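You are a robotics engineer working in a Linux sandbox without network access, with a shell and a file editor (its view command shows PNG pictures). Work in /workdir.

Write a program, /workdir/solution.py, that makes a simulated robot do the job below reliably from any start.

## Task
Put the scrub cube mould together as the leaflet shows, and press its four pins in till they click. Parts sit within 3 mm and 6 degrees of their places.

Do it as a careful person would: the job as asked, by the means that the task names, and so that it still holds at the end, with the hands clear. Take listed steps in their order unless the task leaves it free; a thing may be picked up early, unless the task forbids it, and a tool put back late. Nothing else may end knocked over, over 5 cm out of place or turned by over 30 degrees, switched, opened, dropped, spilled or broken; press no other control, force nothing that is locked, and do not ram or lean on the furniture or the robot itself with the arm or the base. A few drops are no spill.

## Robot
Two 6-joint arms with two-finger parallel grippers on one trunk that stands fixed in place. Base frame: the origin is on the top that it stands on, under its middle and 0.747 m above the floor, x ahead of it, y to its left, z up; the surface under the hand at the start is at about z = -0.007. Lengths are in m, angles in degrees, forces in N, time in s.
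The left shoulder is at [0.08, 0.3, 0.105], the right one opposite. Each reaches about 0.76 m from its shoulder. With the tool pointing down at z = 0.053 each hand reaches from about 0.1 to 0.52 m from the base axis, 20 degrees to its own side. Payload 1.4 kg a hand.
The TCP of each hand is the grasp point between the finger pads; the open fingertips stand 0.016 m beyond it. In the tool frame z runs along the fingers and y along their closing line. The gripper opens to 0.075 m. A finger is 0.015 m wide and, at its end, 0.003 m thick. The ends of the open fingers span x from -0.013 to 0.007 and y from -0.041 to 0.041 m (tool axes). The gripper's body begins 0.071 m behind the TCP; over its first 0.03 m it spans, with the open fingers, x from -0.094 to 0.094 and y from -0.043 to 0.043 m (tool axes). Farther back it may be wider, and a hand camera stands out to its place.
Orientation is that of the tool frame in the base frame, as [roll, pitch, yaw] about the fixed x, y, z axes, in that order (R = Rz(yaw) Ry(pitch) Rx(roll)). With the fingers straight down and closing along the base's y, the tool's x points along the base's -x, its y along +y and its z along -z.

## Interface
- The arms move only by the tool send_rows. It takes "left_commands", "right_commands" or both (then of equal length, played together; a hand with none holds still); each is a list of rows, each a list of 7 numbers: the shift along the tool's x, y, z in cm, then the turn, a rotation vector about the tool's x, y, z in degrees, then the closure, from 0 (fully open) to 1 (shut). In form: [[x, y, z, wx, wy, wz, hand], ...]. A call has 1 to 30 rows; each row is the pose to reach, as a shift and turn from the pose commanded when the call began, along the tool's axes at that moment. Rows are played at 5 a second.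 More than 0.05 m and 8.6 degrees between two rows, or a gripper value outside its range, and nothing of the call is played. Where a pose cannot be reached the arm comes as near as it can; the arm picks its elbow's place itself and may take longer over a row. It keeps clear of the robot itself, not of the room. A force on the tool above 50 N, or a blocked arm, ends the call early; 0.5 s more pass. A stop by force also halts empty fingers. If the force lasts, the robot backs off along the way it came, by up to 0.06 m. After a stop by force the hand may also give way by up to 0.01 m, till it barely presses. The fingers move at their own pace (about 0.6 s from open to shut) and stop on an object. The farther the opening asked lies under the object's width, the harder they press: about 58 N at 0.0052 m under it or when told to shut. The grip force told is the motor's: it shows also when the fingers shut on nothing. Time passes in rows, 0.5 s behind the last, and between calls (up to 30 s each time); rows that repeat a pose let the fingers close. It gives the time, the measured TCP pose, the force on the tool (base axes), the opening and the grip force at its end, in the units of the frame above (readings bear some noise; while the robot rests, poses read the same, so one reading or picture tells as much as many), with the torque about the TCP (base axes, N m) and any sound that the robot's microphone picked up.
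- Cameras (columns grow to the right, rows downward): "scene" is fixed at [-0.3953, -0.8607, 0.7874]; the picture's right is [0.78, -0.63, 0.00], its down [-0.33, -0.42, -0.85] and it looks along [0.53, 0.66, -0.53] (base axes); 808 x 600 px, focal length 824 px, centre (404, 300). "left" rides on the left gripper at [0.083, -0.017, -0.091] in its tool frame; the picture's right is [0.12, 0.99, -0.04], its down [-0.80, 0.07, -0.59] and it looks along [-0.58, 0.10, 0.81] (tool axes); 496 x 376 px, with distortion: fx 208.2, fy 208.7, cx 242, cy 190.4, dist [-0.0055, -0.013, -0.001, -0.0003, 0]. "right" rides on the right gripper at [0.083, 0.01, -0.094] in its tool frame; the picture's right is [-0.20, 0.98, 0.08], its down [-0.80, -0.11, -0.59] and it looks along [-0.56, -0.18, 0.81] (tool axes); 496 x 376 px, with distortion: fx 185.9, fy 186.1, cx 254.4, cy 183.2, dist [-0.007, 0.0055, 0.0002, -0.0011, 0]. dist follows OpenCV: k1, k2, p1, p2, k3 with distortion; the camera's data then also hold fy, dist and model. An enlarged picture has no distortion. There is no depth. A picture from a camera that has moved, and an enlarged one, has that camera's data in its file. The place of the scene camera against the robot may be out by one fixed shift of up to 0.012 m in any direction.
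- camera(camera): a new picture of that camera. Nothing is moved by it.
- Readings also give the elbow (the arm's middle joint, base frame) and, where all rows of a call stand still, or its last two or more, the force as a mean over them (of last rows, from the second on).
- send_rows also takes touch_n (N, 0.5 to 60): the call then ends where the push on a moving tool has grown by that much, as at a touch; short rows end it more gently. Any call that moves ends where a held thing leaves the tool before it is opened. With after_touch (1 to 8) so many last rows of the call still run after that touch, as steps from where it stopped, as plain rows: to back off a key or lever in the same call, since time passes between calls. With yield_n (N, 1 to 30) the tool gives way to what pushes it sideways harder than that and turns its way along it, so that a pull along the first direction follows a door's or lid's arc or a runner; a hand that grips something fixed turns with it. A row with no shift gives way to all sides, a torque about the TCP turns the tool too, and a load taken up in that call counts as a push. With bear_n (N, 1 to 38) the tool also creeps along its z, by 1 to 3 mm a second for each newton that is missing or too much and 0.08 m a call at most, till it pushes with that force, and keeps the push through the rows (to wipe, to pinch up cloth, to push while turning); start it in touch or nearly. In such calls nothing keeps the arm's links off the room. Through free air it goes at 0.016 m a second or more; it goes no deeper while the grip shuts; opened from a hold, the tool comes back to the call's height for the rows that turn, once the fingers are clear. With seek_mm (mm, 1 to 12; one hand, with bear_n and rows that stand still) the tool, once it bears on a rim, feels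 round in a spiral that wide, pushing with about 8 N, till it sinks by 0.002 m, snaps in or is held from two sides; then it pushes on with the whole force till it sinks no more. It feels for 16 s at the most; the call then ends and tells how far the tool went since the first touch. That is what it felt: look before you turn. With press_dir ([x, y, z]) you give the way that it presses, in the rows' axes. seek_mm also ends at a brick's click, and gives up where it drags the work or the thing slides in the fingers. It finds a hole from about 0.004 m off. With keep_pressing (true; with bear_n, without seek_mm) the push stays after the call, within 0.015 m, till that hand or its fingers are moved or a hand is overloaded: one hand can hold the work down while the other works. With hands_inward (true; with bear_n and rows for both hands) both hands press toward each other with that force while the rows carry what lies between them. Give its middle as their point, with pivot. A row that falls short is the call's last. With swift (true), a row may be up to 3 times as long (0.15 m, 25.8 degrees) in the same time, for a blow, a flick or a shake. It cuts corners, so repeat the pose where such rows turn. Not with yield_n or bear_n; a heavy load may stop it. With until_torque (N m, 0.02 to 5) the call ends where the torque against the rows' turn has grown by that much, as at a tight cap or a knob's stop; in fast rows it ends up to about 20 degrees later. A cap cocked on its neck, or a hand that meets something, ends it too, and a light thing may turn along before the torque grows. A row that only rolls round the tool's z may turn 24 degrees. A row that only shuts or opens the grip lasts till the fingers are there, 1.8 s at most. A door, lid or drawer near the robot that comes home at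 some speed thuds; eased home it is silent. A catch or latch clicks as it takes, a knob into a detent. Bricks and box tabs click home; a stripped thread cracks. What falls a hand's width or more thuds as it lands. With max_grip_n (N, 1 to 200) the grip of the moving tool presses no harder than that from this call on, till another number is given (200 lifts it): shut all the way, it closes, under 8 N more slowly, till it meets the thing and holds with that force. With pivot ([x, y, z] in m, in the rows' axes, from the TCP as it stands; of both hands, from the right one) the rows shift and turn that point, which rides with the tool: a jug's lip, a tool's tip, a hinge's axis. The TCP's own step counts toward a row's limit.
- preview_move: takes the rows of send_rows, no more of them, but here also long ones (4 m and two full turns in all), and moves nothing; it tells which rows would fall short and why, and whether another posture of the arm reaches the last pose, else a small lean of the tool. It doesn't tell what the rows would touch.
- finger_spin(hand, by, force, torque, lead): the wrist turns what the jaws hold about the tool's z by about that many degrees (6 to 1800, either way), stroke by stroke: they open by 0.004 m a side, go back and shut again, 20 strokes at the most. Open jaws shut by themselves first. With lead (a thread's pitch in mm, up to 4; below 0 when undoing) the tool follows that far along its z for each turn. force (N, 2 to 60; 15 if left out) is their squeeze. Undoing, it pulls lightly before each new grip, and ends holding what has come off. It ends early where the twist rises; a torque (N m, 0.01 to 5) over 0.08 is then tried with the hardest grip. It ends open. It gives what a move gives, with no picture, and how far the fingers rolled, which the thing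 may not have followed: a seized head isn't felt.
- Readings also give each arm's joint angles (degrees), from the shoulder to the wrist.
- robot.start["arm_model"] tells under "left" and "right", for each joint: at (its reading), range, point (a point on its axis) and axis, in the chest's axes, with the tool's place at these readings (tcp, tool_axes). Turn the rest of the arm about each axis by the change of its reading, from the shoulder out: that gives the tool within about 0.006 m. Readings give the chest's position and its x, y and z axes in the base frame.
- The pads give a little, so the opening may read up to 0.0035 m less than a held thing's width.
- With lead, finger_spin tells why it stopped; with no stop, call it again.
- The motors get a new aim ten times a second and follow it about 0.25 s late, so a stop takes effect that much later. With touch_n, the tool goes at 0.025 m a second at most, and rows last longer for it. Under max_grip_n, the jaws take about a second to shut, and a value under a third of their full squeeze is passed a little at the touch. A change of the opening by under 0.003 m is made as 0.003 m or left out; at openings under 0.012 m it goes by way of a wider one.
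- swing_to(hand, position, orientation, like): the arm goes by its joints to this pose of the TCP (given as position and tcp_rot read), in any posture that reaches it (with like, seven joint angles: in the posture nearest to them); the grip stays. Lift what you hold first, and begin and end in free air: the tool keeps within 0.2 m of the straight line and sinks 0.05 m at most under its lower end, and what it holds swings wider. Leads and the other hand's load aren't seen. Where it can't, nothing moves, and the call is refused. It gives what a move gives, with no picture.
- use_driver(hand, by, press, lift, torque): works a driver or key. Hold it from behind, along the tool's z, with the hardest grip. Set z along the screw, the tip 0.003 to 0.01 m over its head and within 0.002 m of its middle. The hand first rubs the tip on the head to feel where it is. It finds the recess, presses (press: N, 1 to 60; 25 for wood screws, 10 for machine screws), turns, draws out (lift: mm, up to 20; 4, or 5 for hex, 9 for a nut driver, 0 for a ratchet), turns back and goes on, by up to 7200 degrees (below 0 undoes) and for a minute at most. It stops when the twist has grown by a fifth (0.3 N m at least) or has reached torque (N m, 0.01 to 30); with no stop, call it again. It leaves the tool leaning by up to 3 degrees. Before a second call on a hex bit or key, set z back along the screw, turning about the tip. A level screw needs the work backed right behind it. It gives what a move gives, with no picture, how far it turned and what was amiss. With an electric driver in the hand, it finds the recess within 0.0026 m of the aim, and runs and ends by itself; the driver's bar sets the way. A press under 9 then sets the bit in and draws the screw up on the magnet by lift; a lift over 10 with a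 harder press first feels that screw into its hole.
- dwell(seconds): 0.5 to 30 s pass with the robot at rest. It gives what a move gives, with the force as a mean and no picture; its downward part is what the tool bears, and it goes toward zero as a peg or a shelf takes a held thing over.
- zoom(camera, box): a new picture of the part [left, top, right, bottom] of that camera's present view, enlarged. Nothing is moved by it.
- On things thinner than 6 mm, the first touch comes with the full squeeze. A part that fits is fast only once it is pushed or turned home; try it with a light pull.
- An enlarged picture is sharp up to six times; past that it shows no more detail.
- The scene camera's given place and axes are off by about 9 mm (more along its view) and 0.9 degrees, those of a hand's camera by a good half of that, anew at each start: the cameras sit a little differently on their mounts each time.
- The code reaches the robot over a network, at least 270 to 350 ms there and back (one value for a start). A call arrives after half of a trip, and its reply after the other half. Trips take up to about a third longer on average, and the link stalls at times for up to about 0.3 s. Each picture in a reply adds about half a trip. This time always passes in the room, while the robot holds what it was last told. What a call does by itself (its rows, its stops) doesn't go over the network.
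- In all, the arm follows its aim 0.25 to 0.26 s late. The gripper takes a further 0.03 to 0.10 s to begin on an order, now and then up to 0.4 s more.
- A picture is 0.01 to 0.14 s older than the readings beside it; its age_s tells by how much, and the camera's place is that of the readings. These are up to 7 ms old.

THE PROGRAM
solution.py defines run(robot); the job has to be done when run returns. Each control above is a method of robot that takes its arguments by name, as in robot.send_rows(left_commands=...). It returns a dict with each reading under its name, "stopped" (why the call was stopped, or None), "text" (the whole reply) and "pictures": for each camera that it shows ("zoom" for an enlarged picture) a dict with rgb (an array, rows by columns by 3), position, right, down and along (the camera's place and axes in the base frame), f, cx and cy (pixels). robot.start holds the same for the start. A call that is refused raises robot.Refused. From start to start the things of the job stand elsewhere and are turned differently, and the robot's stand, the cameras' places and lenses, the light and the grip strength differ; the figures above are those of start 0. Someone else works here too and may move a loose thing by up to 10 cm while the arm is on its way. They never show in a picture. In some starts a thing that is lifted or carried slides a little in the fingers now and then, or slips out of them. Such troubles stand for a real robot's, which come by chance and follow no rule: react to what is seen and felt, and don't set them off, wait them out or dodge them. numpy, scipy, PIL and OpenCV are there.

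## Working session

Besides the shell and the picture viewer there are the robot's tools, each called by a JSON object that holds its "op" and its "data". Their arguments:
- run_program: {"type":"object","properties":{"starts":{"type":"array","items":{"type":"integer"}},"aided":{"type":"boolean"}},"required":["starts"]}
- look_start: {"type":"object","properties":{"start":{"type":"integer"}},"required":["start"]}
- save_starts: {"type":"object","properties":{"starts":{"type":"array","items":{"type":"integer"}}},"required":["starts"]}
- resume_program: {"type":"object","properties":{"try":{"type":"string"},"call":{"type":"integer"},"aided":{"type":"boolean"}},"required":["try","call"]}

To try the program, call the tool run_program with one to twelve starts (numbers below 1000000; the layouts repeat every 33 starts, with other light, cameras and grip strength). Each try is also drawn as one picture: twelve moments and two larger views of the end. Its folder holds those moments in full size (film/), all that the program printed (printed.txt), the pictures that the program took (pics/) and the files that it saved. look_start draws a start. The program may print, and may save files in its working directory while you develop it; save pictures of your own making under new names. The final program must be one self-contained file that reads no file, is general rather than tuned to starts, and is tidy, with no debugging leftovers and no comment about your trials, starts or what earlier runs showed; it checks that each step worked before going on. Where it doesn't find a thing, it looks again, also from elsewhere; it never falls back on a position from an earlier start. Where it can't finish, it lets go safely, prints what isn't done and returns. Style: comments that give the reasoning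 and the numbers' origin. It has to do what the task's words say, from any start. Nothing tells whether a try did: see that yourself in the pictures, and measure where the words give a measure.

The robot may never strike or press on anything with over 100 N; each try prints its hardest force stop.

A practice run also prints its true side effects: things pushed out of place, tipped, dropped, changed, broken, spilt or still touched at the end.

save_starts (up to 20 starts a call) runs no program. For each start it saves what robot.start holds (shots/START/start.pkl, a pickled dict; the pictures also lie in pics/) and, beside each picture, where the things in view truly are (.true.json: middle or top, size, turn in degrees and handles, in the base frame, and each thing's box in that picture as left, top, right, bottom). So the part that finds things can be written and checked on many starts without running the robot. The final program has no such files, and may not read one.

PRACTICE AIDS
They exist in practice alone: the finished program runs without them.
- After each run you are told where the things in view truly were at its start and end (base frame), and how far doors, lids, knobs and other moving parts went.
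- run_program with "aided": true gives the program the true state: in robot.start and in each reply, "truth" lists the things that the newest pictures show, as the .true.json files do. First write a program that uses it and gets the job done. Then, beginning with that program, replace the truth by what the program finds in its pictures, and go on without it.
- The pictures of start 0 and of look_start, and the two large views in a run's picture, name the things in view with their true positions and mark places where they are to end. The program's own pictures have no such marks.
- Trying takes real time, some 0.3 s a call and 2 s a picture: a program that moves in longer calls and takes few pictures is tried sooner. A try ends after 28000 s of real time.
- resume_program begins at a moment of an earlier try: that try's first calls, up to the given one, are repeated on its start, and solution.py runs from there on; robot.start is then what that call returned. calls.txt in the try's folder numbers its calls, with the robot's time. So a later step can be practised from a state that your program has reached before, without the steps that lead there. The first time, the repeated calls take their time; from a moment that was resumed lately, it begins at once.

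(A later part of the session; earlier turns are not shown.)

```bash
cd /workdir && cat src/c_vision.py src/d_arm.py
```

```text
# ---------------------------------------------------------------- pictures

def colour_strength(rgb, colour):
    """Grows with the light on a face of this colour, and is nil on other colours."""
    r, g, b = rgb[..., 0], rgb[..., 1], rgb[..., 2]
    if colour == "any":
        strength = 20 * np.sqrt(rgb + 10)
    elif colour == "white":
        strength = (r + g + b) / 3 - 0.7 * (rgb.max(-1) - rgb.min(-1))
    elif colour == "black":
        strength = 255 - rgb.max(-1)
    elif colour == "purple":
        strength = np.minimum(b - g, 4 * (r - g))
    elif colour == "green":
        strength = g - np.maximum(r, b)
    elif colour == "blue":
        strength = np.minimum(b - r, 4 * np.minimum(g - r, b - g))
    elif colour == "yellow":
        strength = np.minimum(g, 3 * r - 2 * g) - b
    else:
        strength = r - g - np.abs(g - b)
    return np.maximum(strength, 0)


class Picture:
    def __init__(self, data, gains=(1, 1, 1)):
        self.rgb = data["rgb"].astype(np.float32) * np.float32(gains)
        self.size = np.array(self.rgb.shape[1::-1])
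        self.f, self.centre = data["f"], np.array([data["cx"], data["cy"]]) - 0.5
        axes = np.c_[data["right"], data["down"], data["along"]]
        self.pose = frame(Rotation.from_matrix(axes).as_matrix(), data["position"])
        self.hidden = np.zeros(self.rgb.shape[:2], np.uint8)
        self.maps = {}
        self.index = dbg_index()

    def strength(self, colour, blur=0.6):
        if (colour, blur) not in self.maps:
            self.maps[colour, blur] = colour_strength(cv2.GaussianBlur(self.rgb, (0, 0), blur), colour)
        return self.maps[colour, blur]

    def pixels(self, in_camera):
        return in_camera[..., :2] / np.maximum(in_camera[..., 2:], 0.005) * self.f + self.centre

    def project(self, points):
        return self.pixels(apply(inv(self.pose), points))

    def ray(self, uv):
        return unit(self.pose[:3, :3] @ np.r_[(np.asarray(uv) - self.centre) / self.f, 1.0])

    def hide(self, in_camera, margin):
        """Mark what a convex piece of the gripper covers; the fingertips are about 0.13 m from the camera."""
        hull = cv2.convexHull(np.int32(self.pixels(in_camera).round()))
        cv2.fillConvexPoly(self.hidden, hull, 1)
        cv2.polylines(self.hidden, [hull], True, 1, round(2 * margin / 0.13 * self.f) + 1)

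    def shows(self, uv, margin=3):
        inside = np.all((uv > margin) & (uv < self.size - 1 - margin), -1)
        at = np.clip(uv, 0, self.size - 1).round().astype(int)
        return inside & (self.hidden[at[..., 1], at[..., 0]] == 0)


def sample(image, uv):
    flat = np.float32(uv).reshape(-1, uv.shape[-2], 2)
    values = cv2.remap(image, flat, None, cv2.INTER_LINEAR, borderMode=cv2.BORDER_REPLICATE)
    return values.reshape(uv.shape[:-1] + image.shape[2:])


def blocked(eye, points, boxes):
    """Which sight lines from the eye to the points pass through one of the boxes."""
    rays = points - eye
    rays = np.where(np.abs(rays) < 1e-9, 1e-9, rays)[:, None]
    a, b = (boxes[:, 0] + 0.2 * MM - eye) / rays, (boxes[:, 1] - 0.2 * MM - eye) / rays
    enter, leave = np.minimum(a, b).max(2), np.maximum(a, b).min(2)
    return np.any((enter < leave) & (enter < 1) & (leave > 0), 1)


class Outline:
    """The edge points of a shape that a picture should show, with the way in which its colour falls off at each."""

    def __init__(self, picture, shape, pose, others=()):
        self.picture, self.colour = picture, shape.colour
        eye = apply(inv(pose), picture.pose[:3, 3])
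        sight = eye - shape.points
        front1, front2 = (shape.n1 * sight).sum(1) > 0, (shape.n2 * sight).sum(1) > 0
        # Light comes from above: of two visible faces the one that looks more upward is the brighter.
        brighter = (shape.n1 - shape.n2) @ pose[Z, :3]
        convex = (shape.into1 * shape.n2).sum(1) < 0
        crease = (shape.n1 * shape.n2).sum(1) < 0.75 if shape.name == "pin" else np.abs(brighter) > 0.5
        use = np.where(front1 & front2, crease, (front1 | front2) & convex)
        points = apply(pose, shape.points)
        index = np.flatnonzero(use & picture.shows(picture.project(points)))
        index = index[~blocked(eye, shape.points[index], shape.boxes)]
        for other, other_pose in others:
            # Other parts are taken a little thick, as an edge right beside one can't be told from that part's own.
            boxes = other.boxes + np.array([[-MM], [MM]]) * (other.name != "base")
            index = index[~blocked(apply(inv(other_pose), picture.pose[:3, 3]), apply(inv(other_pose), points[index]), boxes)]
        self.points, points = shape.points[index], points[index]
        self.uv = picture.project(points)
        into = np.where(np.where(front1 & front2, brighter > 0, front1)[:, None], shape.into1, shape.into2)
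        along, into = (picture.project(points + MM * way[index] @ pose[:3, :3].T) - self.uv for way in (shape.along, into))
        normals = unit(along[:, ::-1] * (1, -1))
        self.normals = normals * np.where((normals * into).sum(1) > 0, -1, 1)[:, None]

    def match(self, reach):
        """Look up to reach pixels across each edge for the place where the colour falls off most."""
        self.found = np.zeros(len(self.uv), bool)
        self.target = np.zeros(len(self.uv))
        if len(self.uv) < 5:
            return self
        step = 0.5 if reach <= 6 else 1.0
        offsets = np.arange(-reach - 2 * step, reach + 2.1 * step, step)
        # A pin is glossy and its shaft grey, so once its red has been found, any change of colour marks its edges.
        glossy = self.colour == "red" and reach <= 6
        image = self.picture.strength("any", 0.9) if glossy else self.picture.strength(self.colour, 0.6 if reach <= 6 else 1.2)
        profile = sample(image, self.uv[:, None] + offsets[:, None] * self.normals[:, None])
        fall = (profile[:, :-2] - profile[:, 2:]) / (2 * step)
        fall = norm(fall) - 1 if glossy else fall
        middle, offsets = fall[:, 1:-1], offsets[2:-2]
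        peaks = np.where((middle >= fall[:, :-2]) & (middle >= fall[:, 2:]), middle, 0)
        best = (peaks * np.exp(-0.7 * (offsets / reach) ** 2)).argmax(1)
        rows = np.arange(len(best))
        a, b, c = fall[rows, best], peaks[rows, best], fall[rows, best + 2]
        shift = offsets[best] + step * np.clip(0.5 * (c - a) / np.maximum(2 * b - a - c, 1e-6), -0.5, 0.5)
        self.found = b > max(2.5, 0.12 * np.percentile(b, 85))
        self.target = (self.uv * self.normals).sum(1) + shift
        return self

    def misses(self, pose):
        """Pixels by which the matched edges are missed with the shape at this pose."""
        return ((self.picture.project(apply(pose, self.points)) * self.normals).sum(1) - self.target)[self.found]


# Pixels. Neighbouring points of an edge err alike, so each counts for less than its own scatter of 0.3 would say.
EDGE_NOISE = 1.2


def fit(pictures, members, guess, doubts, reach, others=()):
    """Lay the edges of a rigid group of shapes on those in the pictures.

    members and others are lists of (shape, pose), the members' poses in the group's frame; others only hide things.
    doubts tells how far the guess may be out along and about its own axes (mm, degrees), reach how far from the
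    guess edges are looked for (mm). Gives the group's pose and the share of its edges that were found there.
    """
    # A seventh unknown is the part of a pixel by which blur and shading make every outline too wide or too narrow.
    prior = np.diag(np.r_[doubts * np.repeat([MM, DEG], 3), 0.5] ** -2.0)
    pixels = reach * MM * max(picture.f / norm(picture.pose[:3, 3] - guess[:3, 3]) for picture in pictures)
    reaches = [*np.geomspace(max(pixels, 3), 2.5, 2 + round(2 * math.log(max(pixels, 3) / 2.5))), 2.5]
    x = np.zeros(7)
    for pixels in reaches:
        placed = [(shape, guess @ motion(x) @ offset) for shape, offset in members]
        outlines = [(Outline(picture, *placed[i], [*placed[:i], *placed[i + 1:], *others]).match(pixels), members[i][1])
                    for picture in pictures for i in range(len(members))]

        def misses(x):
            pose = guess @ motion(x)
            return np.concatenate([outline.misses(pose @ offset) for outline, offset in outlines]) + x[6]

        for _ in range(3):
            missed = misses(x)
            slopes = np.stack([(misses(x + step) - missed) / 1e-6 for step in 1e-6 * np.eye(7)])
            weighted = slopes / (1 + (2.5 * missed / pixels) ** 2) ** 2 / EDGE_NOISE ** 2
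            x -= np.linalg.solve(weighted @ slopes.T + prior, weighted @ missed + prior @ x)
    keep("fit", x=x, guess=guess, doubts=doubts, reach=reach, members=[(s.name, p) for s, p in members], others=[(s.name, p) for s, p in others], uv=[(o.picture.index, np.float32(o.uv), o.found) for o, _ in outlines])
    return guess @ motion(x), np.sum(1 / (1 + (misses(x) / 1.4) ** 4)) / max(20, sum(len(outline.uv) for outline, _ in outlines))


def best_fit(pictures, shape, guesses, doubts, reach, others=()):
    fits = [fit(pictures, [Part(shape, np.eye(4))], guess, doubts, reach, others) for guess in guesses]
    return max(fits, key=lambda result: result[1])


def sweep(picture, image, height, pitch, yaws, respond, least, count):
    """Search a level plane of the table for a pattern, at these yaws.

    respond gets the image laid on the plane, pitch apart and NaN where unseen, and scores each place. Gives the best
    places that score more than least and lie well apart, as (score, pose).
    """
    seen = np.where(picture.hidden > 0, np.nan, image).astype(np.float32)
    table = grid(np.arange(TABLE[0][X], TABLE[1][X], 0.02), np.arange(TABLE[0][Y], TABLE[1][Y], 0.02), [height]).T
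    table = table[picture.shows(picture.project(table))]
    peaks = []
    for yaw in yaws if len(table) else ():
        corners = apply(turn(Z, -yaw), table)
        plane = turn(Z, yaw) @ frame(origin=corners.min(0) - (0.02, 0.02, 0))
        to_camera = (inv(picture.pose) @ plane)[:3, [X, Y, 3]] * (pitch, pitch, 1)
        to_pixels = np.array([[picture.f, 0, picture.centre[0]], [0, picture.f, picture.centre[1]], [0, 0, 1]]) @ to_camera
        size = ((np.ptp(corners[:, :2], axis=0) + 0.04) / pitch).astype(int)
        scores = respond(cv2.warpPerspective(seen, to_pixels, size, flags=cv2.INTER_LINEAR | cv2.WARP_INVERSE_MAP,
                                             borderValue=math.nan))
        rows, columns = np.nonzero((scores == cv2.dilate(scores, np.ones((9, 25)))) & (scores > least))
        places = apply(plane, np.c_[columns, rows, 0 * rows] * pitch)
        on_table = np.all((places[:, :2] > TABLE[0]) & (places[:, :2] < TABLE[1]), 1)
        peaks += zip(scores[rows, columns][on_table], places[on_table], itertools.repeat(yaw))
    best = []
    for score, place, yaw in sorted(peaks, key=lambda peak: -peak[0]):
        if len(best) < count and all(np.any(np.abs(apply(inv(pose), place)[:2]) > (0.11, 0.008)) for _, pose in best):
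            best.append((score, shift(*place) @ turn(Z, yaw)))
    return best


TABLE = ((0.05, -0.6), (0.5, 0.75))  # the part of the table that the arms reach, short of the leaflet


# ---------------------------------------------------------------- the arms

# From arm_model, with the upper arm upright, the forearm level and the tool down: for each joint the step from the
# joint before, its axis, and its reading in that posture. The seven readings include one of a joint that isn't there.
JOINTS = [0, 1, 3, 4, 5, 6]
SHOULDER_REACH, UPPER_ARM, FOREARM, WRIST_DROP = 0.02, 0.264, (0.245, 0.060), 0.074
LINKS = [(shift(), Z), (shift(x=SHOULDER_REACH), Y), (shift(z=UPPER_ARM), Y), (shift(FOREARM[0], 0, FOREARM[1]), Y),
         (shift(z=-WRIST_DROP), X), (shift(), Z)]
UPRIGHT = np.array([0, 0, 90, 90, 90, 0]) * DEG
WRIST_TO_TOOL = shift(-0.044, 0, -0.1663) @ turn(Y, math.pi)
FULL_OPENING = 0.075
FINGERTIP = 0.016
# The links' weights (link, centre, kg) are estimates; how far each joint sags beyond its reading for each N m of
# their torque was fitted to hand-camera pictures of the base.
WEIGHTS = [(1, (0, 0, 0.132), 1.2), (2, (0.122, 0, 0.03), 0.9), (3, (0.04, 0, -0.074), 0.45), (4, (0, 0, -0.035), 0.35),
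           (5, (0, 0, -0.086), 0.6)]
SAG = np.array([0, 0.08, 0.08, 0.38, 0.8, 0]) * DEG
STIFFNESS = np.array([80, 80, 80, 10, 10, 10])  # N m for each radian that a joint lags its command, measured by pressing


class Arm:
    """One arm. Poses given to it and told by it are true ones, as far as its calibration knows."""

    def __init__(self, robot, hand):
        self.robot, self.hand = robot, hand
        start, side = robot.start, 1 if hand == "left" else -1
        model = start["arm_model"][hand]
        self.senses = np.array([-side, 1, 1, 1, side, side])
        self.limits = np.array(model["range"])[JOINTS] * DEG
        self.shoulder = shift(model["point"][0][X], model["point"][0][Y], start["chest position"][Z])
        self.joint_errors, self.mount_error, self.foot_error = np.zeros(6), np.eye(4), np.eye(4)
        self.calibrated, self.gains = False, np.ones(3)
        self.opening, self.held, self.hold = FULL_OPENING, None, None  # hold: the held part's pose in the tool
        self.read(start)
        self.command = None
        self.lens = Picture(start["pictures"][hand])
        self.told_mount = inv(self.reading) @ self.lens.pose

    def links(self, joints):
        """The frames of the six links and of the tool."""
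        angles, frames = (joints - UPRIGHT) * self.senses, [self.shoulder]
        for i, (step, axis) in enumerate(LINKS):
            frames.append(frames[-1] @ step @ turn(axis, angles[..., i]))
        return frames[1:] + [frames[-1] @ WRIST_TO_TOOL]

    def pose_at(self, joints):
        return self.links(joints)[-1]

    def joints_for(self, pose):
        """The one posture, elbow up, that the joints' ranges may allow; NaN where the arm is too short."""
        wrist = inv(self.shoulder) @ pose @ inv(WRIST_TO_TOOL)
        heading = np.arctan2(wrist[..., Y, 3], wrist[..., X, 3])
        w = turn(Z, -heading) @ wrist
        pitch, roll = np.arctan2(w[..., 0, 2], w[..., 2, 2]), -np.arcsin(np.clip(w[..., 1, 2], -1, 1))
        spin = np.arctan2(w[..., 1, 0], w[..., 1, 1])
        out, up = w[..., X, 3] - SHOULDER_REACH + WRIST_DROP * np.sin(pitch), w[..., Z, 3] + WRIST_DROP * np.cos(pitch)
        span = np.hypot(out, up)
        cosine = (UPPER_ARM ** 2 + span ** 2 - norm(FOREARM) ** 2) / (2 * UPPER_ARM * span)
        upper = np.arctan2(out, up) - np.where(np.abs(cosine) < 1, np.arccos(np.clip(cosine, -1, 1)), np.nan)
        fore = math.atan2(FOREARM[1], FOREARM[0]) - np.arctan2(up - UPPER_ARM * np.cos(upper), out - UPPER_ARM * np.sin(upper))
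        return np.stack([heading, upper, fore - upper, pitch - fore, roll, spin], -1) * self.senses + UPRIGHT

    def slack(self, joints):
        """How far a true posture is from the nearest end of a joint's range."""
        read = joints - self.joint_errors
        return np.nan_to_num(np.minimum(read - self.limits[:, 0], self.limits[:, 1] - read).min(-1), nan=-1.0)

    def torques(self, joints, loads):
        """The torques about the joints from forces on the links, each given as (link, point in it, force)."""
        links, torques = self.links(joints), np.zeros(6)
        origins = np.array([link[:3, 3] for link in links[:6]])
        axes = np.array([link[:3, axis] for link, (_, axis) in zip(links, LINKS)]) * self.senses[:, None]
        for link, point, force in loads:
            torques += (np.cross(apply(links[link], point) - origins, force) * axes).sum(1) * (np.arange(6) <= link)
        return torques

    def sag(self, joints):
        return SAG * self.torques(joints, [(link, centre, (0, 0, -9.81 * mass)) for link, centre, mass in WEIGHTS])

    @property
    def joints(self):
        read = self.joints_for(self.reading)
        return read + self.joint_errors + self.sag(read)

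    @property
    def pose(self):
        return self.pose_at(self.joints)

    @property
    def mount(self):
        return self.told_mount @ self.mount_error

    def reading_for(self, joints):
        read = joints - self.joint_errors
        return self.pose_at(read - self.sag(read))

    def read(self, reply):
        axes = Rotation.from_euler("xyz", reply[self.hand + "_tcp_rot"], degrees=True).as_matrix()
        self.reading = self.foot_error @ frame(axes, reply[self.hand + "_position"])
        self.width, self.force = reply[self.hand + "_gripper_width"], np.array(reply[self.hand + "_force"])
        self.reply = reply

    def anchor(self):
        """Rows count from the commanded pose, which isn't told, at the start or after a stop; this sets it."""
        self.command, told = self.reading, inv(self.foot_error) @ self.reading
        angles = Rotation.from_matrix(told[:3, :3]).as_euler("xyz", degrees=True)
        self.read(self.robot.swing_to(hand=self.hand, position=told[:3, 3].tolist(), orientation=angles.tolist()))

    def restand(self, change):
        """Take it that the whole arm stands this much elsewhere on the table."""
        self.foot_error, self.shoulder, self.reading, self.command = (
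            change @ pose for pose in (self.foot_error, self.shoulder, self.reading, self.command))

    def play(self, commands, **options):
        """Send these commanded poses as rows."""
        if self.command is None:
            self.anchor()
        # Twenty rows turn by less than half a turn, so their rotation vectors don't wrap round.
        for first in range(0, len(commands), 20):
            part = np.array(commands[first:first + 20])
            steps = twist(inv(self.command) @ part)
            rows = np.c_[steps[:, :3] * 100, steps[:, 3:] / DEG, np.full(len(part), 1 - self.opening / FULL_OPENING)]
            self.read(self.robot.send_rows(**{self.hand + "_commands": rows.tolist()}, **options))
            self.command = part[-1]
            if self.reply["stopped"] or "out of reach" in self.reply["text"]:
                dbg("STOP", self.reply["stopped"], [l for l in self.reply["text"].split("\n") if not l.startswith(("left_", "right_", "chest", "time"))])
                self.command = None
                raise Setback(f"the {self.hand} arm was stopped: {self.reply['stopped'] or 'out of reach'}")

    def steps(self, start, end, length=0.03, angle=7 * DEG):
        """Postures on the joints' straight way, with the tool moving no farther than this between them."""
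        poses = self.pose_at(np.linspace(start, end, 11))
        moves = twist(inv(poses[:-1]) @ poses[1:])
        count = math.ceil(10 * max(norm(moves[:, :3]).max() / length, norm(moves[:, 3:]).max() / angle) + 1e-6)
        return np.linspace(start, end, count + 1)[1:]

    def follow(self, postures):
        way = np.concatenate([self.steps(a, b) for a, b in zip([self.joints] + postures, postures)])
        self.play([self.reading_for(joints) for joints in (*way, way[-1], way[-1])])

    def slide(self, goal, step=0.01):
        """Go straight to a nearby pose."""
        start = self.pose
        way = gap(start, goal)
        count = math.ceil(max(norm(way[:3]) / step, norm(way[3:]) / (5 * DEG)) + 1e-6)
        postures = self.joints_for(np.array([nudged(start, way * k / count) for k in range(1, count + 1)]))
        if self.slack(postures).min() < 0:
            raise Setback(f"the {self.hand} arm doesn't reach")
        self.play([self.reading_for(joints) for joints in postures])

    def nudge(self, goal):
        """Make up for the millimetres by which friction keeps the tool from its command."""
        # Correcting it all, or the least tilt, would only make the sticking joints hunt.
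        way = gap(self.pose, goal)
        way[3:5] *= np.abs(way[3:5]) > 0.6 * DEG
        self.play([nudged(self.command, 0.8 * way)])

    def sink(self, depth):
        """Lower the command slowly, keeping what nudges have added to it."""
        count = math.ceil(abs(depth) / 0.003 + 1e-6)
        self.play(shift(z=-depth * np.arange(1, count + 1) / count) @ self.command)

    def push(self, joints, forces):
        """Command the soft joints so far beyond this posture that the fingertips press down with each force in turn."""
        lead = self.torques(joints, [(6, (0, 0, FINGERTIP), (0, 0, -1))]) / STIFFNESS
        self.play(self.pose_at(np.clip(joints + np.outer(forces, lead), *(self.limits + (DEG, -DEG)).T)))

    def set_opening(self, opening, **options):
        if self.command is None:
            self.anchor()
        self.opening = opening
        self.play([self.command] * 3, **options)

    def look(self, around=None):
        """A picture without distortion; enlarged to show little more than these points, if any are given."""
        size = self.lens.size
        low, high = np.zeros(2), size
        if around is not None:
            uv = self.lens.pixels(apply(inv(self.pose @ self.mount), around))
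            part = size * np.clip(((np.ptp(uv, axis=0) + 30) / size).max(), 1 / 5, 1)
            low = np.clip((uv.min(0) + uv.max(0) - part) / 2, 0, size - part)
            high = low + part
        reply = self.robot.zoom(camera=self.hand, box=[int(v) for v in (*low, *high)])
        picture = Picture(reply["pictures"]["zoom"], self.gains)
        self.reading = self.foot_error @ picture.pose @ inv(self.told_mount)
        picture.pose = self.pose @ self.mount
        for piece in gripper_pieces(self.width):
            if around is not None and self.held is not None:
                # Of what lies between the fingers, only their fronts hide anything.
                picture.hide(apply(inv(self.mount), piece[piece[:, X] > 0]), 0.5 * MM)
            else:
                picture.hide(apply(inv(self.mount), piece), 1.5 * MM if self.calibrated else 6 * MM)
        keep("pic", pose=picture.pose, gains=self.gains, mount=self.mount, width=self.width, hand=self.hand, hidden=np.packbits(picture.hidden))
        return picture


def finger_section(z):
    """A finger at this z of the tool, measured on pictures (mm): its front, its back and its thickness."""
    return 7.0, np.interp(z, (-63, -52, -10, 16), (-88, -88, -27, -4)), np.interp(z, (-63, -53, -11, 16), (24, 24, 7.7, 3))


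def gripper_pieces(width):
    """The corners of convex pieces that make up what the hand's camera sees of its gripper."""
    pieces = [grid((-92, 11), (-50, 50), (-88, -58)).T * MM]
    for side, ends in itertools.product((-1, 1), ((16, -11), (-11, -53, -63))):
        pieces.append(np.array([(x, side * (width / 2 / MM + y), z) for z in ends for x in finger_section(z)[:2]
                                for y in (0, finger_section(z)[2] + 1)]) * MM)
    return pieces
```

```bash
cd /workdir && cat src/e_room.py src/f_find.py
```

```text
# ---------------------------------------------------------------- keeping clear

FAR = 0.03  # clearances beyond this aren't told apart
SLACK = 2 * DEG  # kept from the joints' ends, for corrections
# Spheres round the arm's links (link, x, y, z, radius), from pictures of the robot.
LINK_SPHERES = [(0, 0, 0, -0.06, 0.05), (1, 0, 0, 0, 0.055), (1, 0, 0, 0.07, 0.045), (1, 0, 0, 0.14, 0.045),
                (1, 0, 0, 0.2, 0.045), (2, 0.01, 0, 0.02, 0.06), (2, 0.1, 0, 0.06, 0.04), (2, 0.17, 0, 0.06, 0.04),
                (3, 0, 0, 0, 0.048), (3, 0.068, 0, -0.074, 0.042), (4, 0, 0, 0, 0.04), (5, 0, 0, -0.055, 0.036)]
# What stands in the same place at every start, as (pose, low corner, high corner): the post between the arms, and
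# a leaning wall in front of the leaflet and the other things at the back of the table.
FIXTURES = [(shift(), (-0.3, -0.055, -0.1), (0.055, 0.055, 1.0)),
            (shift(x=0.47) @ turn(Y, 25 * DEG), (0, -1, -0.1), (0.5, 1, 0.6))]


def gripper_spheres(arm, width):
    """Spheres (x, y, z, radius) that fill the fingers, the gripper's body and the camera, in the tool's frame."""
    spheres = [(x, y, -77, 17) for x in (-78, -54, -30, -6) for y in (-28, 0, 28)]
    for side, z in itertools.product((-1, 1), (15, 12, 9, 6, 3, 0, -4, -8, -13, -19, -27, -37, -50)):
        front, back, thickness = finger_section(z)
        r = thickness / 2
        spheres += [(x, side * (width / 2 / MM + r), z, r)
                    for x in np.linspace(back + r, front - r, 1 + math.ceil((front - back - 2 * r) / max(4.5, 2.5 * r)))]
    camera = arm.mount[:3, 3] / MM
    spheres += [(*(camera - 8 * arm.mount[:3, Z]), 25), (50, camera[Y] / 2, -112, 18), (15, 0, -112, 18)]
    return np.array(spheres) * MM


def arm_spheres(arm, joints, width, load=np.zeros((0, 4))):
    """Centres (posture, sphere, xyz) and radii of the spheres round the arm and its load, the arm's own first."""
    links, at_tool = arm.links(joints), np.r_[gripper_spheres(arm, width), load]
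    centres = [apply(links[sphere[0]], [sphere[1:4]]) for sphere in LINK_SPHERES] + [apply(links[-1], at_tool[:, :3])]
    return np.concatenate(centres, 1), np.r_[[sphere[4] for sphere in LINK_SPHERES], at_tool[:, 3]]


def clearance(arm, joints, width, boxes, load=np.zeros((0, 4))):
    """For each posture, the least distance of the arm, from its forearm on, and its load to the boxes."""
    centres, radii = arm_spheres(arm, joints, width, load)
    own, own_radii, centres, radii = centres[:, :5], radii[:5], centres[:, 7:], radii[7:]
    distances = np.full(centres.shape[:2], FAR)
    for k in range(5):
        distances = np.minimum(distances, norm(centres - own[:, k, None]) - radii - own_radii[k])
    radii = np.broadcast_to(radii, distances.shape)
    bottoms = centres[..., Z] - radii - FAR
    for pose, low, high in boxes:
        near = bottoms < apply(pose, grid(*zip(low, high)).T)[:, Z].max()
        local = apply(inv(pose), centres[near])
        beyond = np.maximum(low - local, local - high)
        signed = norm(np.maximum(beyond, 0)) + np.minimum(beyond.max(1), 0)
        distances[near] = np.minimum(distances[near], signed - radii[near])
    return distances.min(1, initial=FAR)


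def load_of(arm):
    return np.zeros((0, 4)) if arm.held is None else np.pad(apply(arm.hold, arm.held.points[::4]), ((0, 0), (0, 1)))


def route(arm, goal, boxes):
    """The corners of a clear way to the goal posture: the straight one, else the shortest of many detours."""
    if arm.slack(goal) < 0:
        raise Setback(f"the {arm.hand} arm doesn't reach")
    start, load = arm.joints, load_of(arm)
    ends = clearance(arm, np.array([start, goal]), arm.width, boxes, load)
    random = np.random.default_rng(0)
    ways = [[goal]]
    for size in np.linspace(4, 45, 400) * DEG:
        aside = size * random.normal(size=6) * (0.5, 1, 1, 1, 0.5, 0.5)
        first, last = np.sort(random.uniform(-0.3, 1.3, 2)).clip(0, 1)
        corners = [start + share * (goal - start) + aside for share in (first, last)]
        ways.append([*np.clip(corners, *(arm.limits + (SLACK, -SLACK)).T + arm.joint_errors), goal])
    for wanted, growth in ((0.02, 0.2), (0.008, 0.05)):
        for way in ways:
            postures = np.concatenate([arm.steps(a, b, 0.008, 3 * DEG) for a, b in zip([start] + way, way)])
            gone = 0.008 * growth * np.arange(len(postures))
            needed = np.minimum(wanted, np.minimum(ends[0] + gone, ends[1] + gone[::-1]) - 2 * MM)
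            if all(np.all(clearance(arm, postures[part], arm.width, boxes, load) > needed[part])
                   for part in (slice(0, None, 5), slice(None))):
                return way
    raise Setback(f"no clear way for the {arm.hand} arm")


def pointing_down(heading, lean=0.0, roll=0.0):
    """The tool's axes with its camera's side toward the heading; a lean swings the fingertips to that side."""
    return turn(Z, heading) @ turn(X, math.pi + roll) @ turn(Y, lean)


def viewpoints(arm, target, distances, boxes):
    """Clear postures that show the target, and the sight line from each."""
    heading, lean, roll, distance = grid(np.arange(0, 360, 15) * DEG, np.arange(-20, 51, 14) * DEG,
                                         np.arange(-28, 29, 14) * DEG, distances)
    postures, sights = np.zeros((0, 6)), np.zeros((0, 3))
    # In the tool's frame: just beyond the fingertips is best; near the arm's own foot, beside or between them must do.
    for sight in unit([(-0.47, 0, 1), (-0.5, 0.5, 1), (-0.5, -0.5, 1), (-1.0, 0, 1)]):
        poses = shift(*target) @ pointing_down(heading, lean, roll) @ frame(origin=-arm.mount[:3, 3] - np.outer(distance, sight))
        joints, lines = arm.joints_for(poses), poses[:, :3, :3] @ sight
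        good = np.flatnonzero((arm.slack(joints) > 2 * SLACK) & (lines[:, Z] < -0.7))
        good = good[clearance(arm, joints[good], arm.width, boxes, load_of(arm)) > 0.02]
        postures, sights = np.r_[postures, joints[good]], np.r_[sights, lines[good]]
        if len(postures) >= 12:
            break
    if not len(postures):
        raise Setback(f"the {arm.hand} camera can't be brought to look there")
    return postures, sights


# ---------------------------------------------------------------- finding things

def base_guesses(picture, shape, height):
    """Poses at which the picture shows something like the base: a white square with four dark grooves."""
    pitch = 4 * MM
    white = picture.strength("white", 1.0)
    white = np.clip(white / np.percentile(white, 97), 0.5, 1)

    def respond(flat):
        flat, scores = np.nan_to_num(flat, nan=0.75), []
        for size in (0.9, 1.0, 1.1):
            x, y = np.abs(np.meshgrid(*[np.arange(-35, 36) * pitch / shape.unit / size] * 2))
            beyond = np.maximum(x - BASE_HALF[0], y - BASE_HALF[1])
            grooves = (x < GROOVE_HALF_LENGTH) & np.any([np.abs(y - middle) < 5 for middle, _ in GROOVES], 0)
            top, border = (beyond < 0) & ~grooves, (beyond > 0) & (beyond < 14)
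            pattern = 2 * top / top.sum() - border / border.sum() - grooves / grooves.sum()
            scores.append(cv2.filter2D(flat, -1, pattern.astype(np.float32), borderType=cv2.BORDER_REPLICATE))
        return np.max(scores, 0)

    return [pose for _, pose in sweep(picture, white, height, pitch, np.arange(-180, 0, 4) * DEG, respond, 0.1, 3)]


def find_base(picture, shape, height):
    """The pose of the bare base, wherever the picture shows it, or None."""
    for guess in base_guesses(picture, shape, height):
        pose, share = fit([picture], [(shape, np.eye(4))], guess, (10, 10, 30, 4, 4, 4), 14)
        pose, share = fit([picture], [(shape, np.eye(4))], pose, (10, 10, 30, 4, 4, 4), 7)
        if share > 0.82:
            return pose
    return None


def find_fingertips(arm, pictures):
    """Where the point between the open fingertips lies in the hand's camera."""
    # The fingers stay dark while what lies behind them changes from picture to picture.
    picture = copy.copy(pictures[0])
    picture.rgb, picture.maps = np.max([other.rgb for other in pictures], 0), {}
    picture.pose, picture.hidden = arm.told_mount, 0 * picture.hidden
    guesses = shift(z=np.array([0, -8, 8]) * MM)
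    pose, share = best_fit([picture], fingertips_shape(arm.width), guesses, (6, 6, 6, 0.01, 0.01, 0.01), 10)
    dbg("tips", pose[:3, 3] / MM, share)
    return apply(inv(arm.told_mount) @ pose, (0, 0, FINGERTIP)) if share > 0.75 else None


def calibrate(arm, sightings, tips, base):
    """Fit the arm's joint and camera errors, the base's pose and the kit's scale to sightings of the base.

    A sighting is a read posture and the pose that a base of scale 1 has in the camera; base is a first guess.
    Gives the base, the scale and the worst miss in standard deviations.
    """
    postures, seen = (np.array(values) for values in zip(*sightings))
    postures = postures + [arm.sag(posture) for posture in postures]
    # How far each may be out: the base's x, y, z and yaw, the scale, the joints' zeros, the camera's seat.
    spreads = np.r_[0.05, 0.05, 0.01, 10 * DEG, 0.05, [0.8 * DEG] * 3, [2.5 * DEG] * 3, [5 * MM] * 3, [0.35 * DEG] * 3]

    def misses(x):
        x = x * spreads
        cameras = arm.pose_at(postures + x[5:11]) @ arm.told_mount @ motion(x[11:])
        found = cameras @ frame(seen[:, :3, :3], seen[:, :3, 3] * (1 + x[4]))
        base_misses = twist(inv(nudged(base, np.r_[x[:3], 0, 0, x[3]])) @ found) / np.repeat([0.8 * MM, 0.2 * DEG], 3)
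        tip_misses = (apply(arm.told_mount @ motion(x[11:]), tips) - (0, 0, FINGERTIP)) / (0.3 * MM)
        return np.r_[base_misses.ravel(), tip_misses]

    x = least_squares(lambda x: np.r_[misses(x), x], np.zeros(len(spreads)), loss="soft_l1", f_scale=2.0).x
    worst, x = np.abs(misses(x)).max(), x * spreads
    arm.joint_errors, arm.mount_error = x[5:11], motion(x[11:])
    return nudged(base, np.r_[x[:3], 0, 0, x[3]]), 1 + x[4], worst


def find_plates(picture, shape, floor, others, least=0.5):
    """The plates of this kind that stand on a floor at this height, as (how well they were seen, part)."""
    pitch, yaws = 1.25 * MM, np.arange(0, 180, 2) * DEG
    aside, length = round((shape.thickness / 2 + 4 * MM) / pitch), round(2 * shape.half_length / pitch)

    def respond(flat):
        # The top edge catches the most light: it is a bar with more of the colour than both its sides, by much more
        # than the tenth that the table's grain makes. What is hidden counts a little for it.
        ridge = (flat - np.maximum(np.roll(flat, aside, 0), np.roll(flat, -aside, 0))) / (flat + 15)
        return cv2.blur(np.nan_to_num(np.clip((ridge - 0.1) / 0.25, -0.3, 1), nan=0.2), (length, 3))

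    found = []
    for score, top in sweep(picture, picture.strength(shape.colour), floor + shape.height, pitch, yaws, respond, 0.5, 5):
        guess = top @ shift(z=-shape.height)
        if norm(top[:3, 3] - picture.pose[:3, 3]) < 0.43 and not any(same_place(guess, part.pose) for _, part in found):
            pose, share = fit_standing(picture, shape, guess, [part for part in others if not same_place(guess, part.pose)])
            dbg("  plate", shape.name, pose[:3, 3] / MM, round(yaw_of(pose) / DEG, 1), "score %.2f share %.2f" % (score, share))
            ends = apply(pose, grid(np.array([-1.05, 1.05]) * shape.half_length, [0], [shape.height]).T)
            if share > least and picture.shows(picture.project(ends)).all():
                found.append((score + share, Part(shape, pose)))
    return found


def fit_standing(picture, shape, guess, others):
    """Fit an upright plate. Its long edges match wherever it is slid along itself, so several places are tried."""
    return best_fit([picture], shape, guess @ shift(x=np.arange(-24, 25, 8) * MM), (8, 4, 1.5, 0.2, 0.2, 2), 6, others)


def same_place(pose, other):
    """Whether two plates at these poses would stand in each other."""
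    return np.all(np.abs(apply(inv(pose), other[:3, 3])[:2]) < (0.11, 0.009))


def red_spots(picture):
    """The middles, in pixels, of the red patches that are large enough to be heads of pins."""
    rgb = cv2.GaussianBlur(picture.rgb, (0, 0), 1.0)
    red = (picture.strength("red", 1.0) > 15 + 0.4 * rgb[..., 0]) & (picture.hidden == 0)
    _, _, stats, middles = cv2.connectedComponentsWithStats(np.uint8(red))
    return middles[1:][stats[1:, cv2.CC_STAT_AREA] > (0.007 / 0.35 * picture.f) ** 2]


def crossing(pictures, spots):
    """The point nearest to the sight lines through these pixels, and the step from each line to it."""
    across = [np.eye(3) - np.outer(picture.ray(spot), picture.ray(spot)) for picture, spot in zip(pictures, spots)]
    point = np.linalg.solve(sum(across) + 1e-9 * np.eye(3), sum(a @ picture.pose[:3, 3] for a, picture in zip(across, pictures)))
    return point, np.array([a @ (point - picture.pose[:3, 3]) for a, picture in zip(across, pictures)])


def find_pin(pictures, shape, near, table, others):
    """The pose of the pin nearest to this point in two pictures taken from different sides, or None."""
    crossings = [crossing(pictures, spots) for spots in itertools.product(*map(red_spots, pictures))]
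    crossings = [(point, steps) for point, steps in crossings if norm(steps).max() < 6 * MM and 0 < point[Z] - table < 0.08]
    if not crossings:
        return None
    point, steps = min(crossings, key=lambda c: norm(c[0][:2] - near[:2]) + 3 * norm(c[1]).max())
    # The two camera places disagree by a millimetre or two, which is many pixels here.
    pictures = [copy.copy(picture) for picture in pictures]
    for picture, step in zip(pictures, steps):
        picture.pose = frame(origin=step) @ picture.pose
    tilt, yaw = np.c_[[0, 0], grid([45], np.arange(0, 360, 60)), grid([90], np.arange(0, 180, 30))] * DEG
    doubts = (2, 2, 2, 25, 25, 0.01)
    pose, share = best_fit(pictures, shape, frame(origin=point) @ turn(Z, yaw) @ turn(Y, tilt), doubts, 5, others)
    ends = [pose, pose @ turn(Y, math.pi)]
    evidence = [sum(shaft_contrast(picture, shape, end) for picture in pictures) for end in ends]
    if abs(pose[Z, Z]) > 0.75:
        # A steep pin stands on its tip if its head is high enough for that.
        evidence = [end[Z, Z] * (pose[Z, 3] - table - 0.026) for end in ends]
    pose, share = best_fit(pictures, shape, [ends[np.argmax(evidence)]], doubts, 2, others)
    dbg("  pin", pose[:3, 3] / MM, pose[:3, Z], "share %.2f" % share, np.array(evidence), norm(steps) / MM)
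    return unspun(pose) if share > 0.5 else None


def unspun(pose):
    """A pin's pose, turned about the pin's axis till its y is level."""
    x, y, z = pose[:3, Z]
    return frame(origin=pose[:3, 3]) @ turn(Z, math.atan2(y, x)) @ turn(Y, math.atan2(math.hypot(x, y), z))


def shaft_contrast(picture, shape, pose):
    """How clearly a grey rod stands out from both its sides where this pin's shaft should be."""
    line = apply(pose, np.outer(np.linspace(-21, -32, 8), (0, 0, shape.unit)))
    aside = unit(np.cross(pose[:3, Z], line[0] - picture.pose[:3, 3])) * shape.unit
    steps = np.add.outer((0, SHAFT_RADIUS + 1.5, -SHAFT_RADIUS - 1.5), np.arange(-2, 3))
    uv = picture.project(line + steps[..., None, None] * aside)
    middle, *sides = sample(cv2.GaussianBlur(picture.rgb, (0, 0), 1.2), uv)
    grey = np.ptp(middle, axis=-1) < 0.35 * middle.max(-1)
    # Blue is the colour in which the shaft outshines both the wood and its own shadow on the tray.
    contrast = np.min([middle[..., 2] - side[..., 2] for side in sides], 0) / (middle[..., 2] + 10)
    return np.mean(np.maximum(contrast, 0) * grey * picture.shows(uv).all(0), -1).max()
```

```bash
cd /workdir && cat src/g_bench.py src/h_plan.py
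```

```text
# ---------------------------------------------------------------- the bench

PARKED = np.array([-75, -20, 100, 70, 90, 0]) * DEG  # either arm, swung out to its own side with the hand raised
TALLEST = 0.075  # nothing of the kit stands higher above the table


def facing(pose, like):
    """Of the two poses that look the same for a part with two like ends, the one nearer to another."""
    return pose if pose[:3, X] @ like[:3, X] > 0 else pose @ turn(Z, math.pi)


class Bench:
    """The two arms, and what their cameras have told of the things on the table."""

    def __init__(self, robot):
        self.arms = [Arm(robot, "left"), Arm(robot, "right")]
        self.table, self.base, self.unit, self.shapes = 0.0, None, MM, {}
        self.built = []  # the mould so far, in the base's frame
        self.loose = []  # the parts seen elsewhere, in the robot's frame
        self.tray = []

    def mould(self):
        return [Part(shape, self.base @ pose) for shape, pose in self.built]

    def others(self, without=None):
        return [part for part in self.mould() + self.loose if part is not without]

    def loose_parts(self, name):
        return [part for part in self.loose if part.shape.name == name]

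    def forget(self, part):
        self.loose = [other for other in self.loose if other is not part]

    def boxes(self, arm, without=None, high=False):
        """All that the arm has to keep clear of; with high, it stays above whatever may stand on the table."""
        boxes = [*FIXTURES, (self.arms[arm is self.arms[0]].shoulder, (-0.055, -0.055, -0.2), (0.055, 0.055, 0.06)),
                 *[(each.shoulder, (-0.045, -0.11, -0.2), (0.045, 0.11, -0.083)) for each in self.arms],
                 (shift(), (-1, -1, -1), (1, 1, self.table + TALLEST * high))]
        return boxes if high else boxes + hulls_of(self.others(without) + self.tray)

    def travel(self, arm, posture, high=False, opening=None):
        """Bring one arm to a posture, the other out of its way first."""
        if opening is not None:
            arm.opening = opening
        other = self.arms[arm is self.arms[0]]
        if np.abs(other.joints - PARKED).max() > 10 * DEG:
            other.follow(route(other, PARKED, self.boxes(other) + self.boxes(other, high=True)))
        arm.follow(route(arm, posture, self.boxes(arm) + self.boxes(arm, high=high)[-1:]))

    def view(self, arm, target, distances, merit=lambda postures, sights: -sights[:, Z]):
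        """Go to look at the target, as steeply as may be unless another merit is given."""
        postures, sights = viewpoints(arm, target, distances, self.boxes(arm, high=True))
        self.travel(arm, postures[np.argmax(merit(postures, sights) - 0.01 * norm(postures - arm.joints))], high=True)

    def calibrate(self, arm, hint):
        """Look at the bare base from seven sides, to learn how this arm errs. Gives the base's pose and scale."""
        shape, targets = base_shape(1.0), itertools.cycle([hint, (0.29, 0.1, 0), (0.29, -0.1, 0), (0.29, 0.3, 0)])
        base, pictures, sightings, visited = None, [], [], []

        def novelty(postures, sights):
            return norm((postures[:, None] - visited) * (1, 1, 1, 1, 1, 0.5)).min(1) - 3 * sights[:, Z]

        for _ in range(20):
            try:
                if base is None:
                    self.view(arm, next(targets), [0.32])
                else:
                    self.view(arm, base[:3, 3], (0.24, 0.28, 0.32), novelty)
            except Setback:
                base = None
                continue
            picture = arm.look()
            pictures.append(picture)
            visited.append(arm.joints)
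            base = find_base(picture, shape, BASE_HEIGHT * MM)
            if base is None:
                dbg("no base")
                continue
            base = facing(base, turn(Z, -90 * DEG))
            sightings.append((arm.joints_for(arm.reading), inv(picture.pose) @ base))
            tips = find_fingertips(arm, pictures) if len(sightings) >= 7 else None
            if tips is None:
                continue
            fitted, scale, worst = calibrate(arm, sightings, tips, shift(*base[:2, 3], 0.014) @ turn(Z, yaw_of(base)))
            dbg("calib", arm.hand, fitted[:3, 3] / MM, round(yaw_of(fitted) / DEG, 1), "scale %.4f worst %.1f" % (scale, worst), arm.joint_errors / DEG)
            keep("calib", hand=arm.hand, base=fitted, scale=scale, je=arm.joint_errors, me=arm.mount_error, sightings=sightings, tips=tips)
            if worst < 7:
                # The base is white, which tells this camera's colour cast.
                spots = picture.project(apply(base, grid(np.linspace(-0.09, 0.09, 10), (-0.04, 0, 0.04), [0]).T))
                arm.gains, arm.calibrated = 215 / np.median(sample(picture.rgb, spots[picture.shows(spots)]), 0), True
                return fitted, scale
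            # The sightings disagree, so the base has been moved between them.
            sightings = sightings[3:]
        raise Setback(f"the {arm.hand} camera doesn't find the base")

    def set_up(self):
        left, right = self.arms
        by_right, right_scale = self.calibrate(right, (0.29, 0.05, 0))
        by_left, left_scale = self.calibrate(left, by_right[:3, 3])
        # Each arm's foot stands some millimetres from where it is said to; both are to tell of one frame.
        self.base = by_left
        if norm(gap(by_left, by_right)[:3]) < 0.035:
            self.base = nudged(by_left, gap(by_left, by_right) / 2)
            left.restand(self.base @ inv(by_left))
            right.restand(self.base @ inv(by_right))
        scale = (left_scale + right_scale) / 2
        self.unit, self.table = scale * MM, self.base[Z, 3] - BASE_HEIGHT * scale * MM
        self.shapes = {"pin": pin_shape(scale), **{name: plate_shape(name, scale) for name in PLATES}}
        self.built = [Part(base_shape(scale), np.eye(4))]

    def outlooks(self, side):
        """Yield pictures of the table from one place after another, beginning on this side of the base (1 is left)."""
        x, y = self.base[:2, 3]
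        for dx, dy in [(0, 0.27), (-0.05, 0.33), (0.05, 0.22), (-0.08, 0.22), (0, 0.42), (0, 0), (0, -0.27), (-0.05, -0.38)]:
            arm = self.arms[int(y + side * dy < 0)]
            try:
                self.view(arm, (x + dx, y + side * dy, self.table), (0.3, 0.33))
            except Setback:
                continue
            yield arm.look()

    def survey(self, wanted):
        """Look for standing plates until as many of each kind are known as wanted says."""
        found = []
        self.loose = [part for part in self.loose if part.shape.name not in wanted]
        for picture in self.outlooks(1 if PLATES[next(iter(wanted))][4] else -1):
            for name in wanted:
                found += find_plates(picture, self.shapes[name], self.table + TRAY[2] * self.unit, self.others())
            parts = []
            for _, part in sorted(found, key=lambda sighting: -sighting[0]):
                on_base = np.all(np.abs(apply(inv(self.base), part.pose[:3, 3])[:2]) < np.array(BASE_HALF) * self.unit)
                if not on_base and not any(same_place(other.pose, part.pose) for other in parts):
                    parts.append(part)
            if all(sum(part.shape.name == name for part in parts) >= count for name, count in wanted.items()):
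                break
        self.loose += parts

    def place_tray(self):
        """The long plates stand in the slots of their tray, which tells where its rim and rack are."""
        poses = [facing(part.pose, turn(Z, -90 * DEG)) for part in self.loose_parts("side wall") + self.loose_parts("long divider")]
        poses.sort(key=lambda pose: pose[X, 3])
        if len(poses) == len(TRAY_SLOTS):
            middles = [apply(pose, (0, -slot * self.unit, 0)) for pose, slot in zip(poses, TRAY_SLOTS)]
            pose = shift(*np.median(middles, 0)[:2], self.table) @ turn(Z, np.median([yaw_of(pose) for pose in poses]))
            self.tray = [Part(tray_shape(self.unit / MM), pose)]
            # Till the pins have been looked for, the rack is taken to be full.
            racked = pose @ frame(origin=grid(RACK_HOLES, [RACK[0]], [RACK[3] + HEAD_HALF]).T * self.unit)
            self.loose = [part for part in self.loose if part.shape.name != "pin"] + [Part(self.shapes["pin"], pin) for pin in racked]

    def find_mould(self):
        """Look where the mould is now."""
        x, y = self.base[:2, 3]
        for dx, dy in [(0, 0), (0, 0.08), (0, -0.08), (-0.06, 0), (0.06, 0)]:
            arm = min(self.arms, key=lambda arm: abs(arm.shoulder[Y, 3] - y - dy) + 0.3 * (arm.held is not None))
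            try:
                self.view(arm, (x + dx, y + dy, self.table), (0.3, 0.33))
            except Setback:
                continue
            picture = arm.look()
            guesses = [self.base, *(facing(pose, self.base) for pose in base_guesses(picture, self.built[0].shape, self.base[Z, 3]))]
            for shape, seat in self.built[1:][-1:]:
                plates = find_plates(picture, shape, (self.base @ seat)[Z, 3], [], 0)
                guesses += [facing(plate.pose, self.base @ seat) @ inv(seat) for _, plate in plates]
            fits = [fit([picture], self.built, guess, (8, 8, 3, 0.5, 0.5, 3), 8) for guess in guesses]
            pose, share = max(fits, key=lambda result: result[1])
            dbg("find mould", gap(self.base, pose) / np.repeat([MM, DEG], 3), np.array([f[1] for f in fits]))
            if share > 0.65:
                self.base = pose
                return
        raise Setback("the mould can't be found")

    def examine_pin(self, near):
        """Look closely from two sides at what seems to be a pin; gives it, or None."""
        arm, pictures = self.arms[int(near[Y] < 0)], []

        def apart(postures, sights):
            first = unit(near - pictures[0].pose[:3, 3])
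            return np.minimum(np.arccos(np.clip(sights @ first, -1, 1)), 40 * DEG) - sights[:, Z]

        for merit in ((), (apart,)):
            self.view(arm, near, (0.2, 0.24, 0.28), *merit)
            pictures.append(arm.look(near + grid(*[(-0.03, 0.03)] * 3).T))
        pose = find_pin(pictures, self.shapes["pin"], near, self.table, [part for part in self.others() if part.shape.name != "pin"])
        return None if pose is None else Part(self.shapes["pin"], pose)

    def survey_pins(self, count):
        """Look for pins until this many loose ones are known."""
        self.loose = [part for part in self.loose if part.shape.name != "pin"]
        for picture in self.outlooks(1):
            for spot in red_spots(picture):
                eye, ray = picture.pose[:3, 3], picture.ray(spot)
                near = eye + ray * (self.table + 0.025 - eye[Z]) / min(ray[Z], -0.01)
                known = np.reshape([part.pose[:3, 3] for part in self.others() if part.shape.name == "pin"], (-1, 3))
                if np.all(norm(np.cross(known - eye, ray)) > 0.014) and np.all((near[:2] > TABLE[0]) & (near[:2] < TABLE[1])):
                    try:
                        pin = self.examine_pin(near)
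                    except Setback as setback:
                        dbg("examine", near, setback)
                        continue
                    if pin is not None and np.all(norm(known - pin.pose[:3, 3]) > 0.014):
                        self.loose.append(pin)
            if len(self.loose_parts("pin")) >= count:
                return


# ---------------------------------------------------------------- choosing grips

LIFT = 0.05  # the straight way up from a grip or a seat: it takes a plate's foot above the others' tops
GAPE = 0.011  # by how much the open fingers are wider than the part
PINCH = shift(-1.5 * MM, 0, -10.5 * MM)  # a pin lies this near the fingers' ends, which keeps them off the table


class Grips(NamedTuple):
    poses: np.ndarray  # of the tool, in the part's frame
    merits: np.ndarray
    width: float


class Move(NamedTuple):
    merit: float
    arm: Arm
    part: Part
    grip: np.ndarray
    width: float
    goal: np.ndarray


def likenesses(shape):
    """The turns about its z after which a part looks as before."""
    return turn(Z, np.arange(0, 360, 15 if shape.name == "pin" else 180) * DEG)


def grips_for(shape):
    """The grips with which a part can be set in: the best are in its middle and from straight above."""
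    if shape.name == "pin":
        along, lean = grid((0, 5 * shape.unit), np.r_[-70:-44:4, -40:41:10, 46:71:4] * DEG)
        poses = shift(z=along) @ pointing_down(0, lean) @ PINCH
    else:
        # Cross parts are held between the long plates, where the tapering fingers can't go as deep.
        depth = 0.023 if PLATES[shape.name][4] else 0.016
        along, lean = grid(np.arange(-60, 61, 4) * shape.unit, np.arange(-40, 41, 10) * DEG)
        poses = shift(along, 0, shape.height - depth) @ pointing_down(0, lean) @ shift(z=-FINGERTIP)
    return Grips(poses, -np.abs(along) / 0.02 - np.abs(lean) / (20 * DEG), shape.thickness)


def side_grips(shape):
    """The grips that only carry a lying pin: across its head, or by its ends where it lies against something."""
    along, side, lean = grid((0, -8 * shape.unit, 8 * shape.unit), (-90 * DEG, 90 * DEG), np.arange(-30, 31, 10) * DEG)
    across = Grips(shift(z=along) @ pointing_down(0, side + lean) @ PINCH, -np.abs(along) / 0.01 - np.abs(lean) / (20 * DEG),
                   shape.thickness)
    top, tip = HEAD_HALF * shape.unit, PIN_TIP * shape.unit
    ends = shift(z=(top + tip) / 2) @ turn(X, np.array([-90, 90]) * DEG) @ PINCH
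    return [across, Grips(ends, np.full(2, -4.0), top - tip)]


def ease(arm, poses, opening, boxes):
    """For each tool pose, how comfortably the open hand comes straight down to it: 0 at best, -inf if it can't."""
    low, high = arm.joints_for(poses), arm.joints_for(shift(z=LIFT) @ poses)
    slack, room = np.minimum(arm.slack(low), arm.slack(high)), np.full(poses.shape[:-2], FAR)
    askew = np.abs(poses[..., Z, Y])
    good = (slack > SLACK) & (askew < math.sin(20 * DEG)) & (poses[..., Z, Z] < -0.3)
    for joints in (low, high):
        room[good] = np.minimum(room[good], clearance(arm, joints[good], opening, boxes))
        good &= room > 0.5 * MM
    # An arm that is nearly stretched follows its commands badly.
    stretch = np.minimum(high[..., 2] / DEG - 50, 0) / 8
    return np.where(good, np.minimum(room / MM - 5, 0) + np.minimum(slack / DEG - 8, 0) / 3 + stretch - 5 * askew, -np.inf)


def easiest(arm, shape, poses, grips, boxes):
    """For each grip, the best ease with a part at one of these poses or their likenesses, and that pose."""
    poses = (np.array(poses)[:, None] @ likenesses(shape)).reshape(-1, 4, 4)
    eases = ease(arm, poses[:, None] @ grips.poses, grips.width + GAPE, boxes)
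    return eases.max(0), poses[eases.argmax(0)]
```

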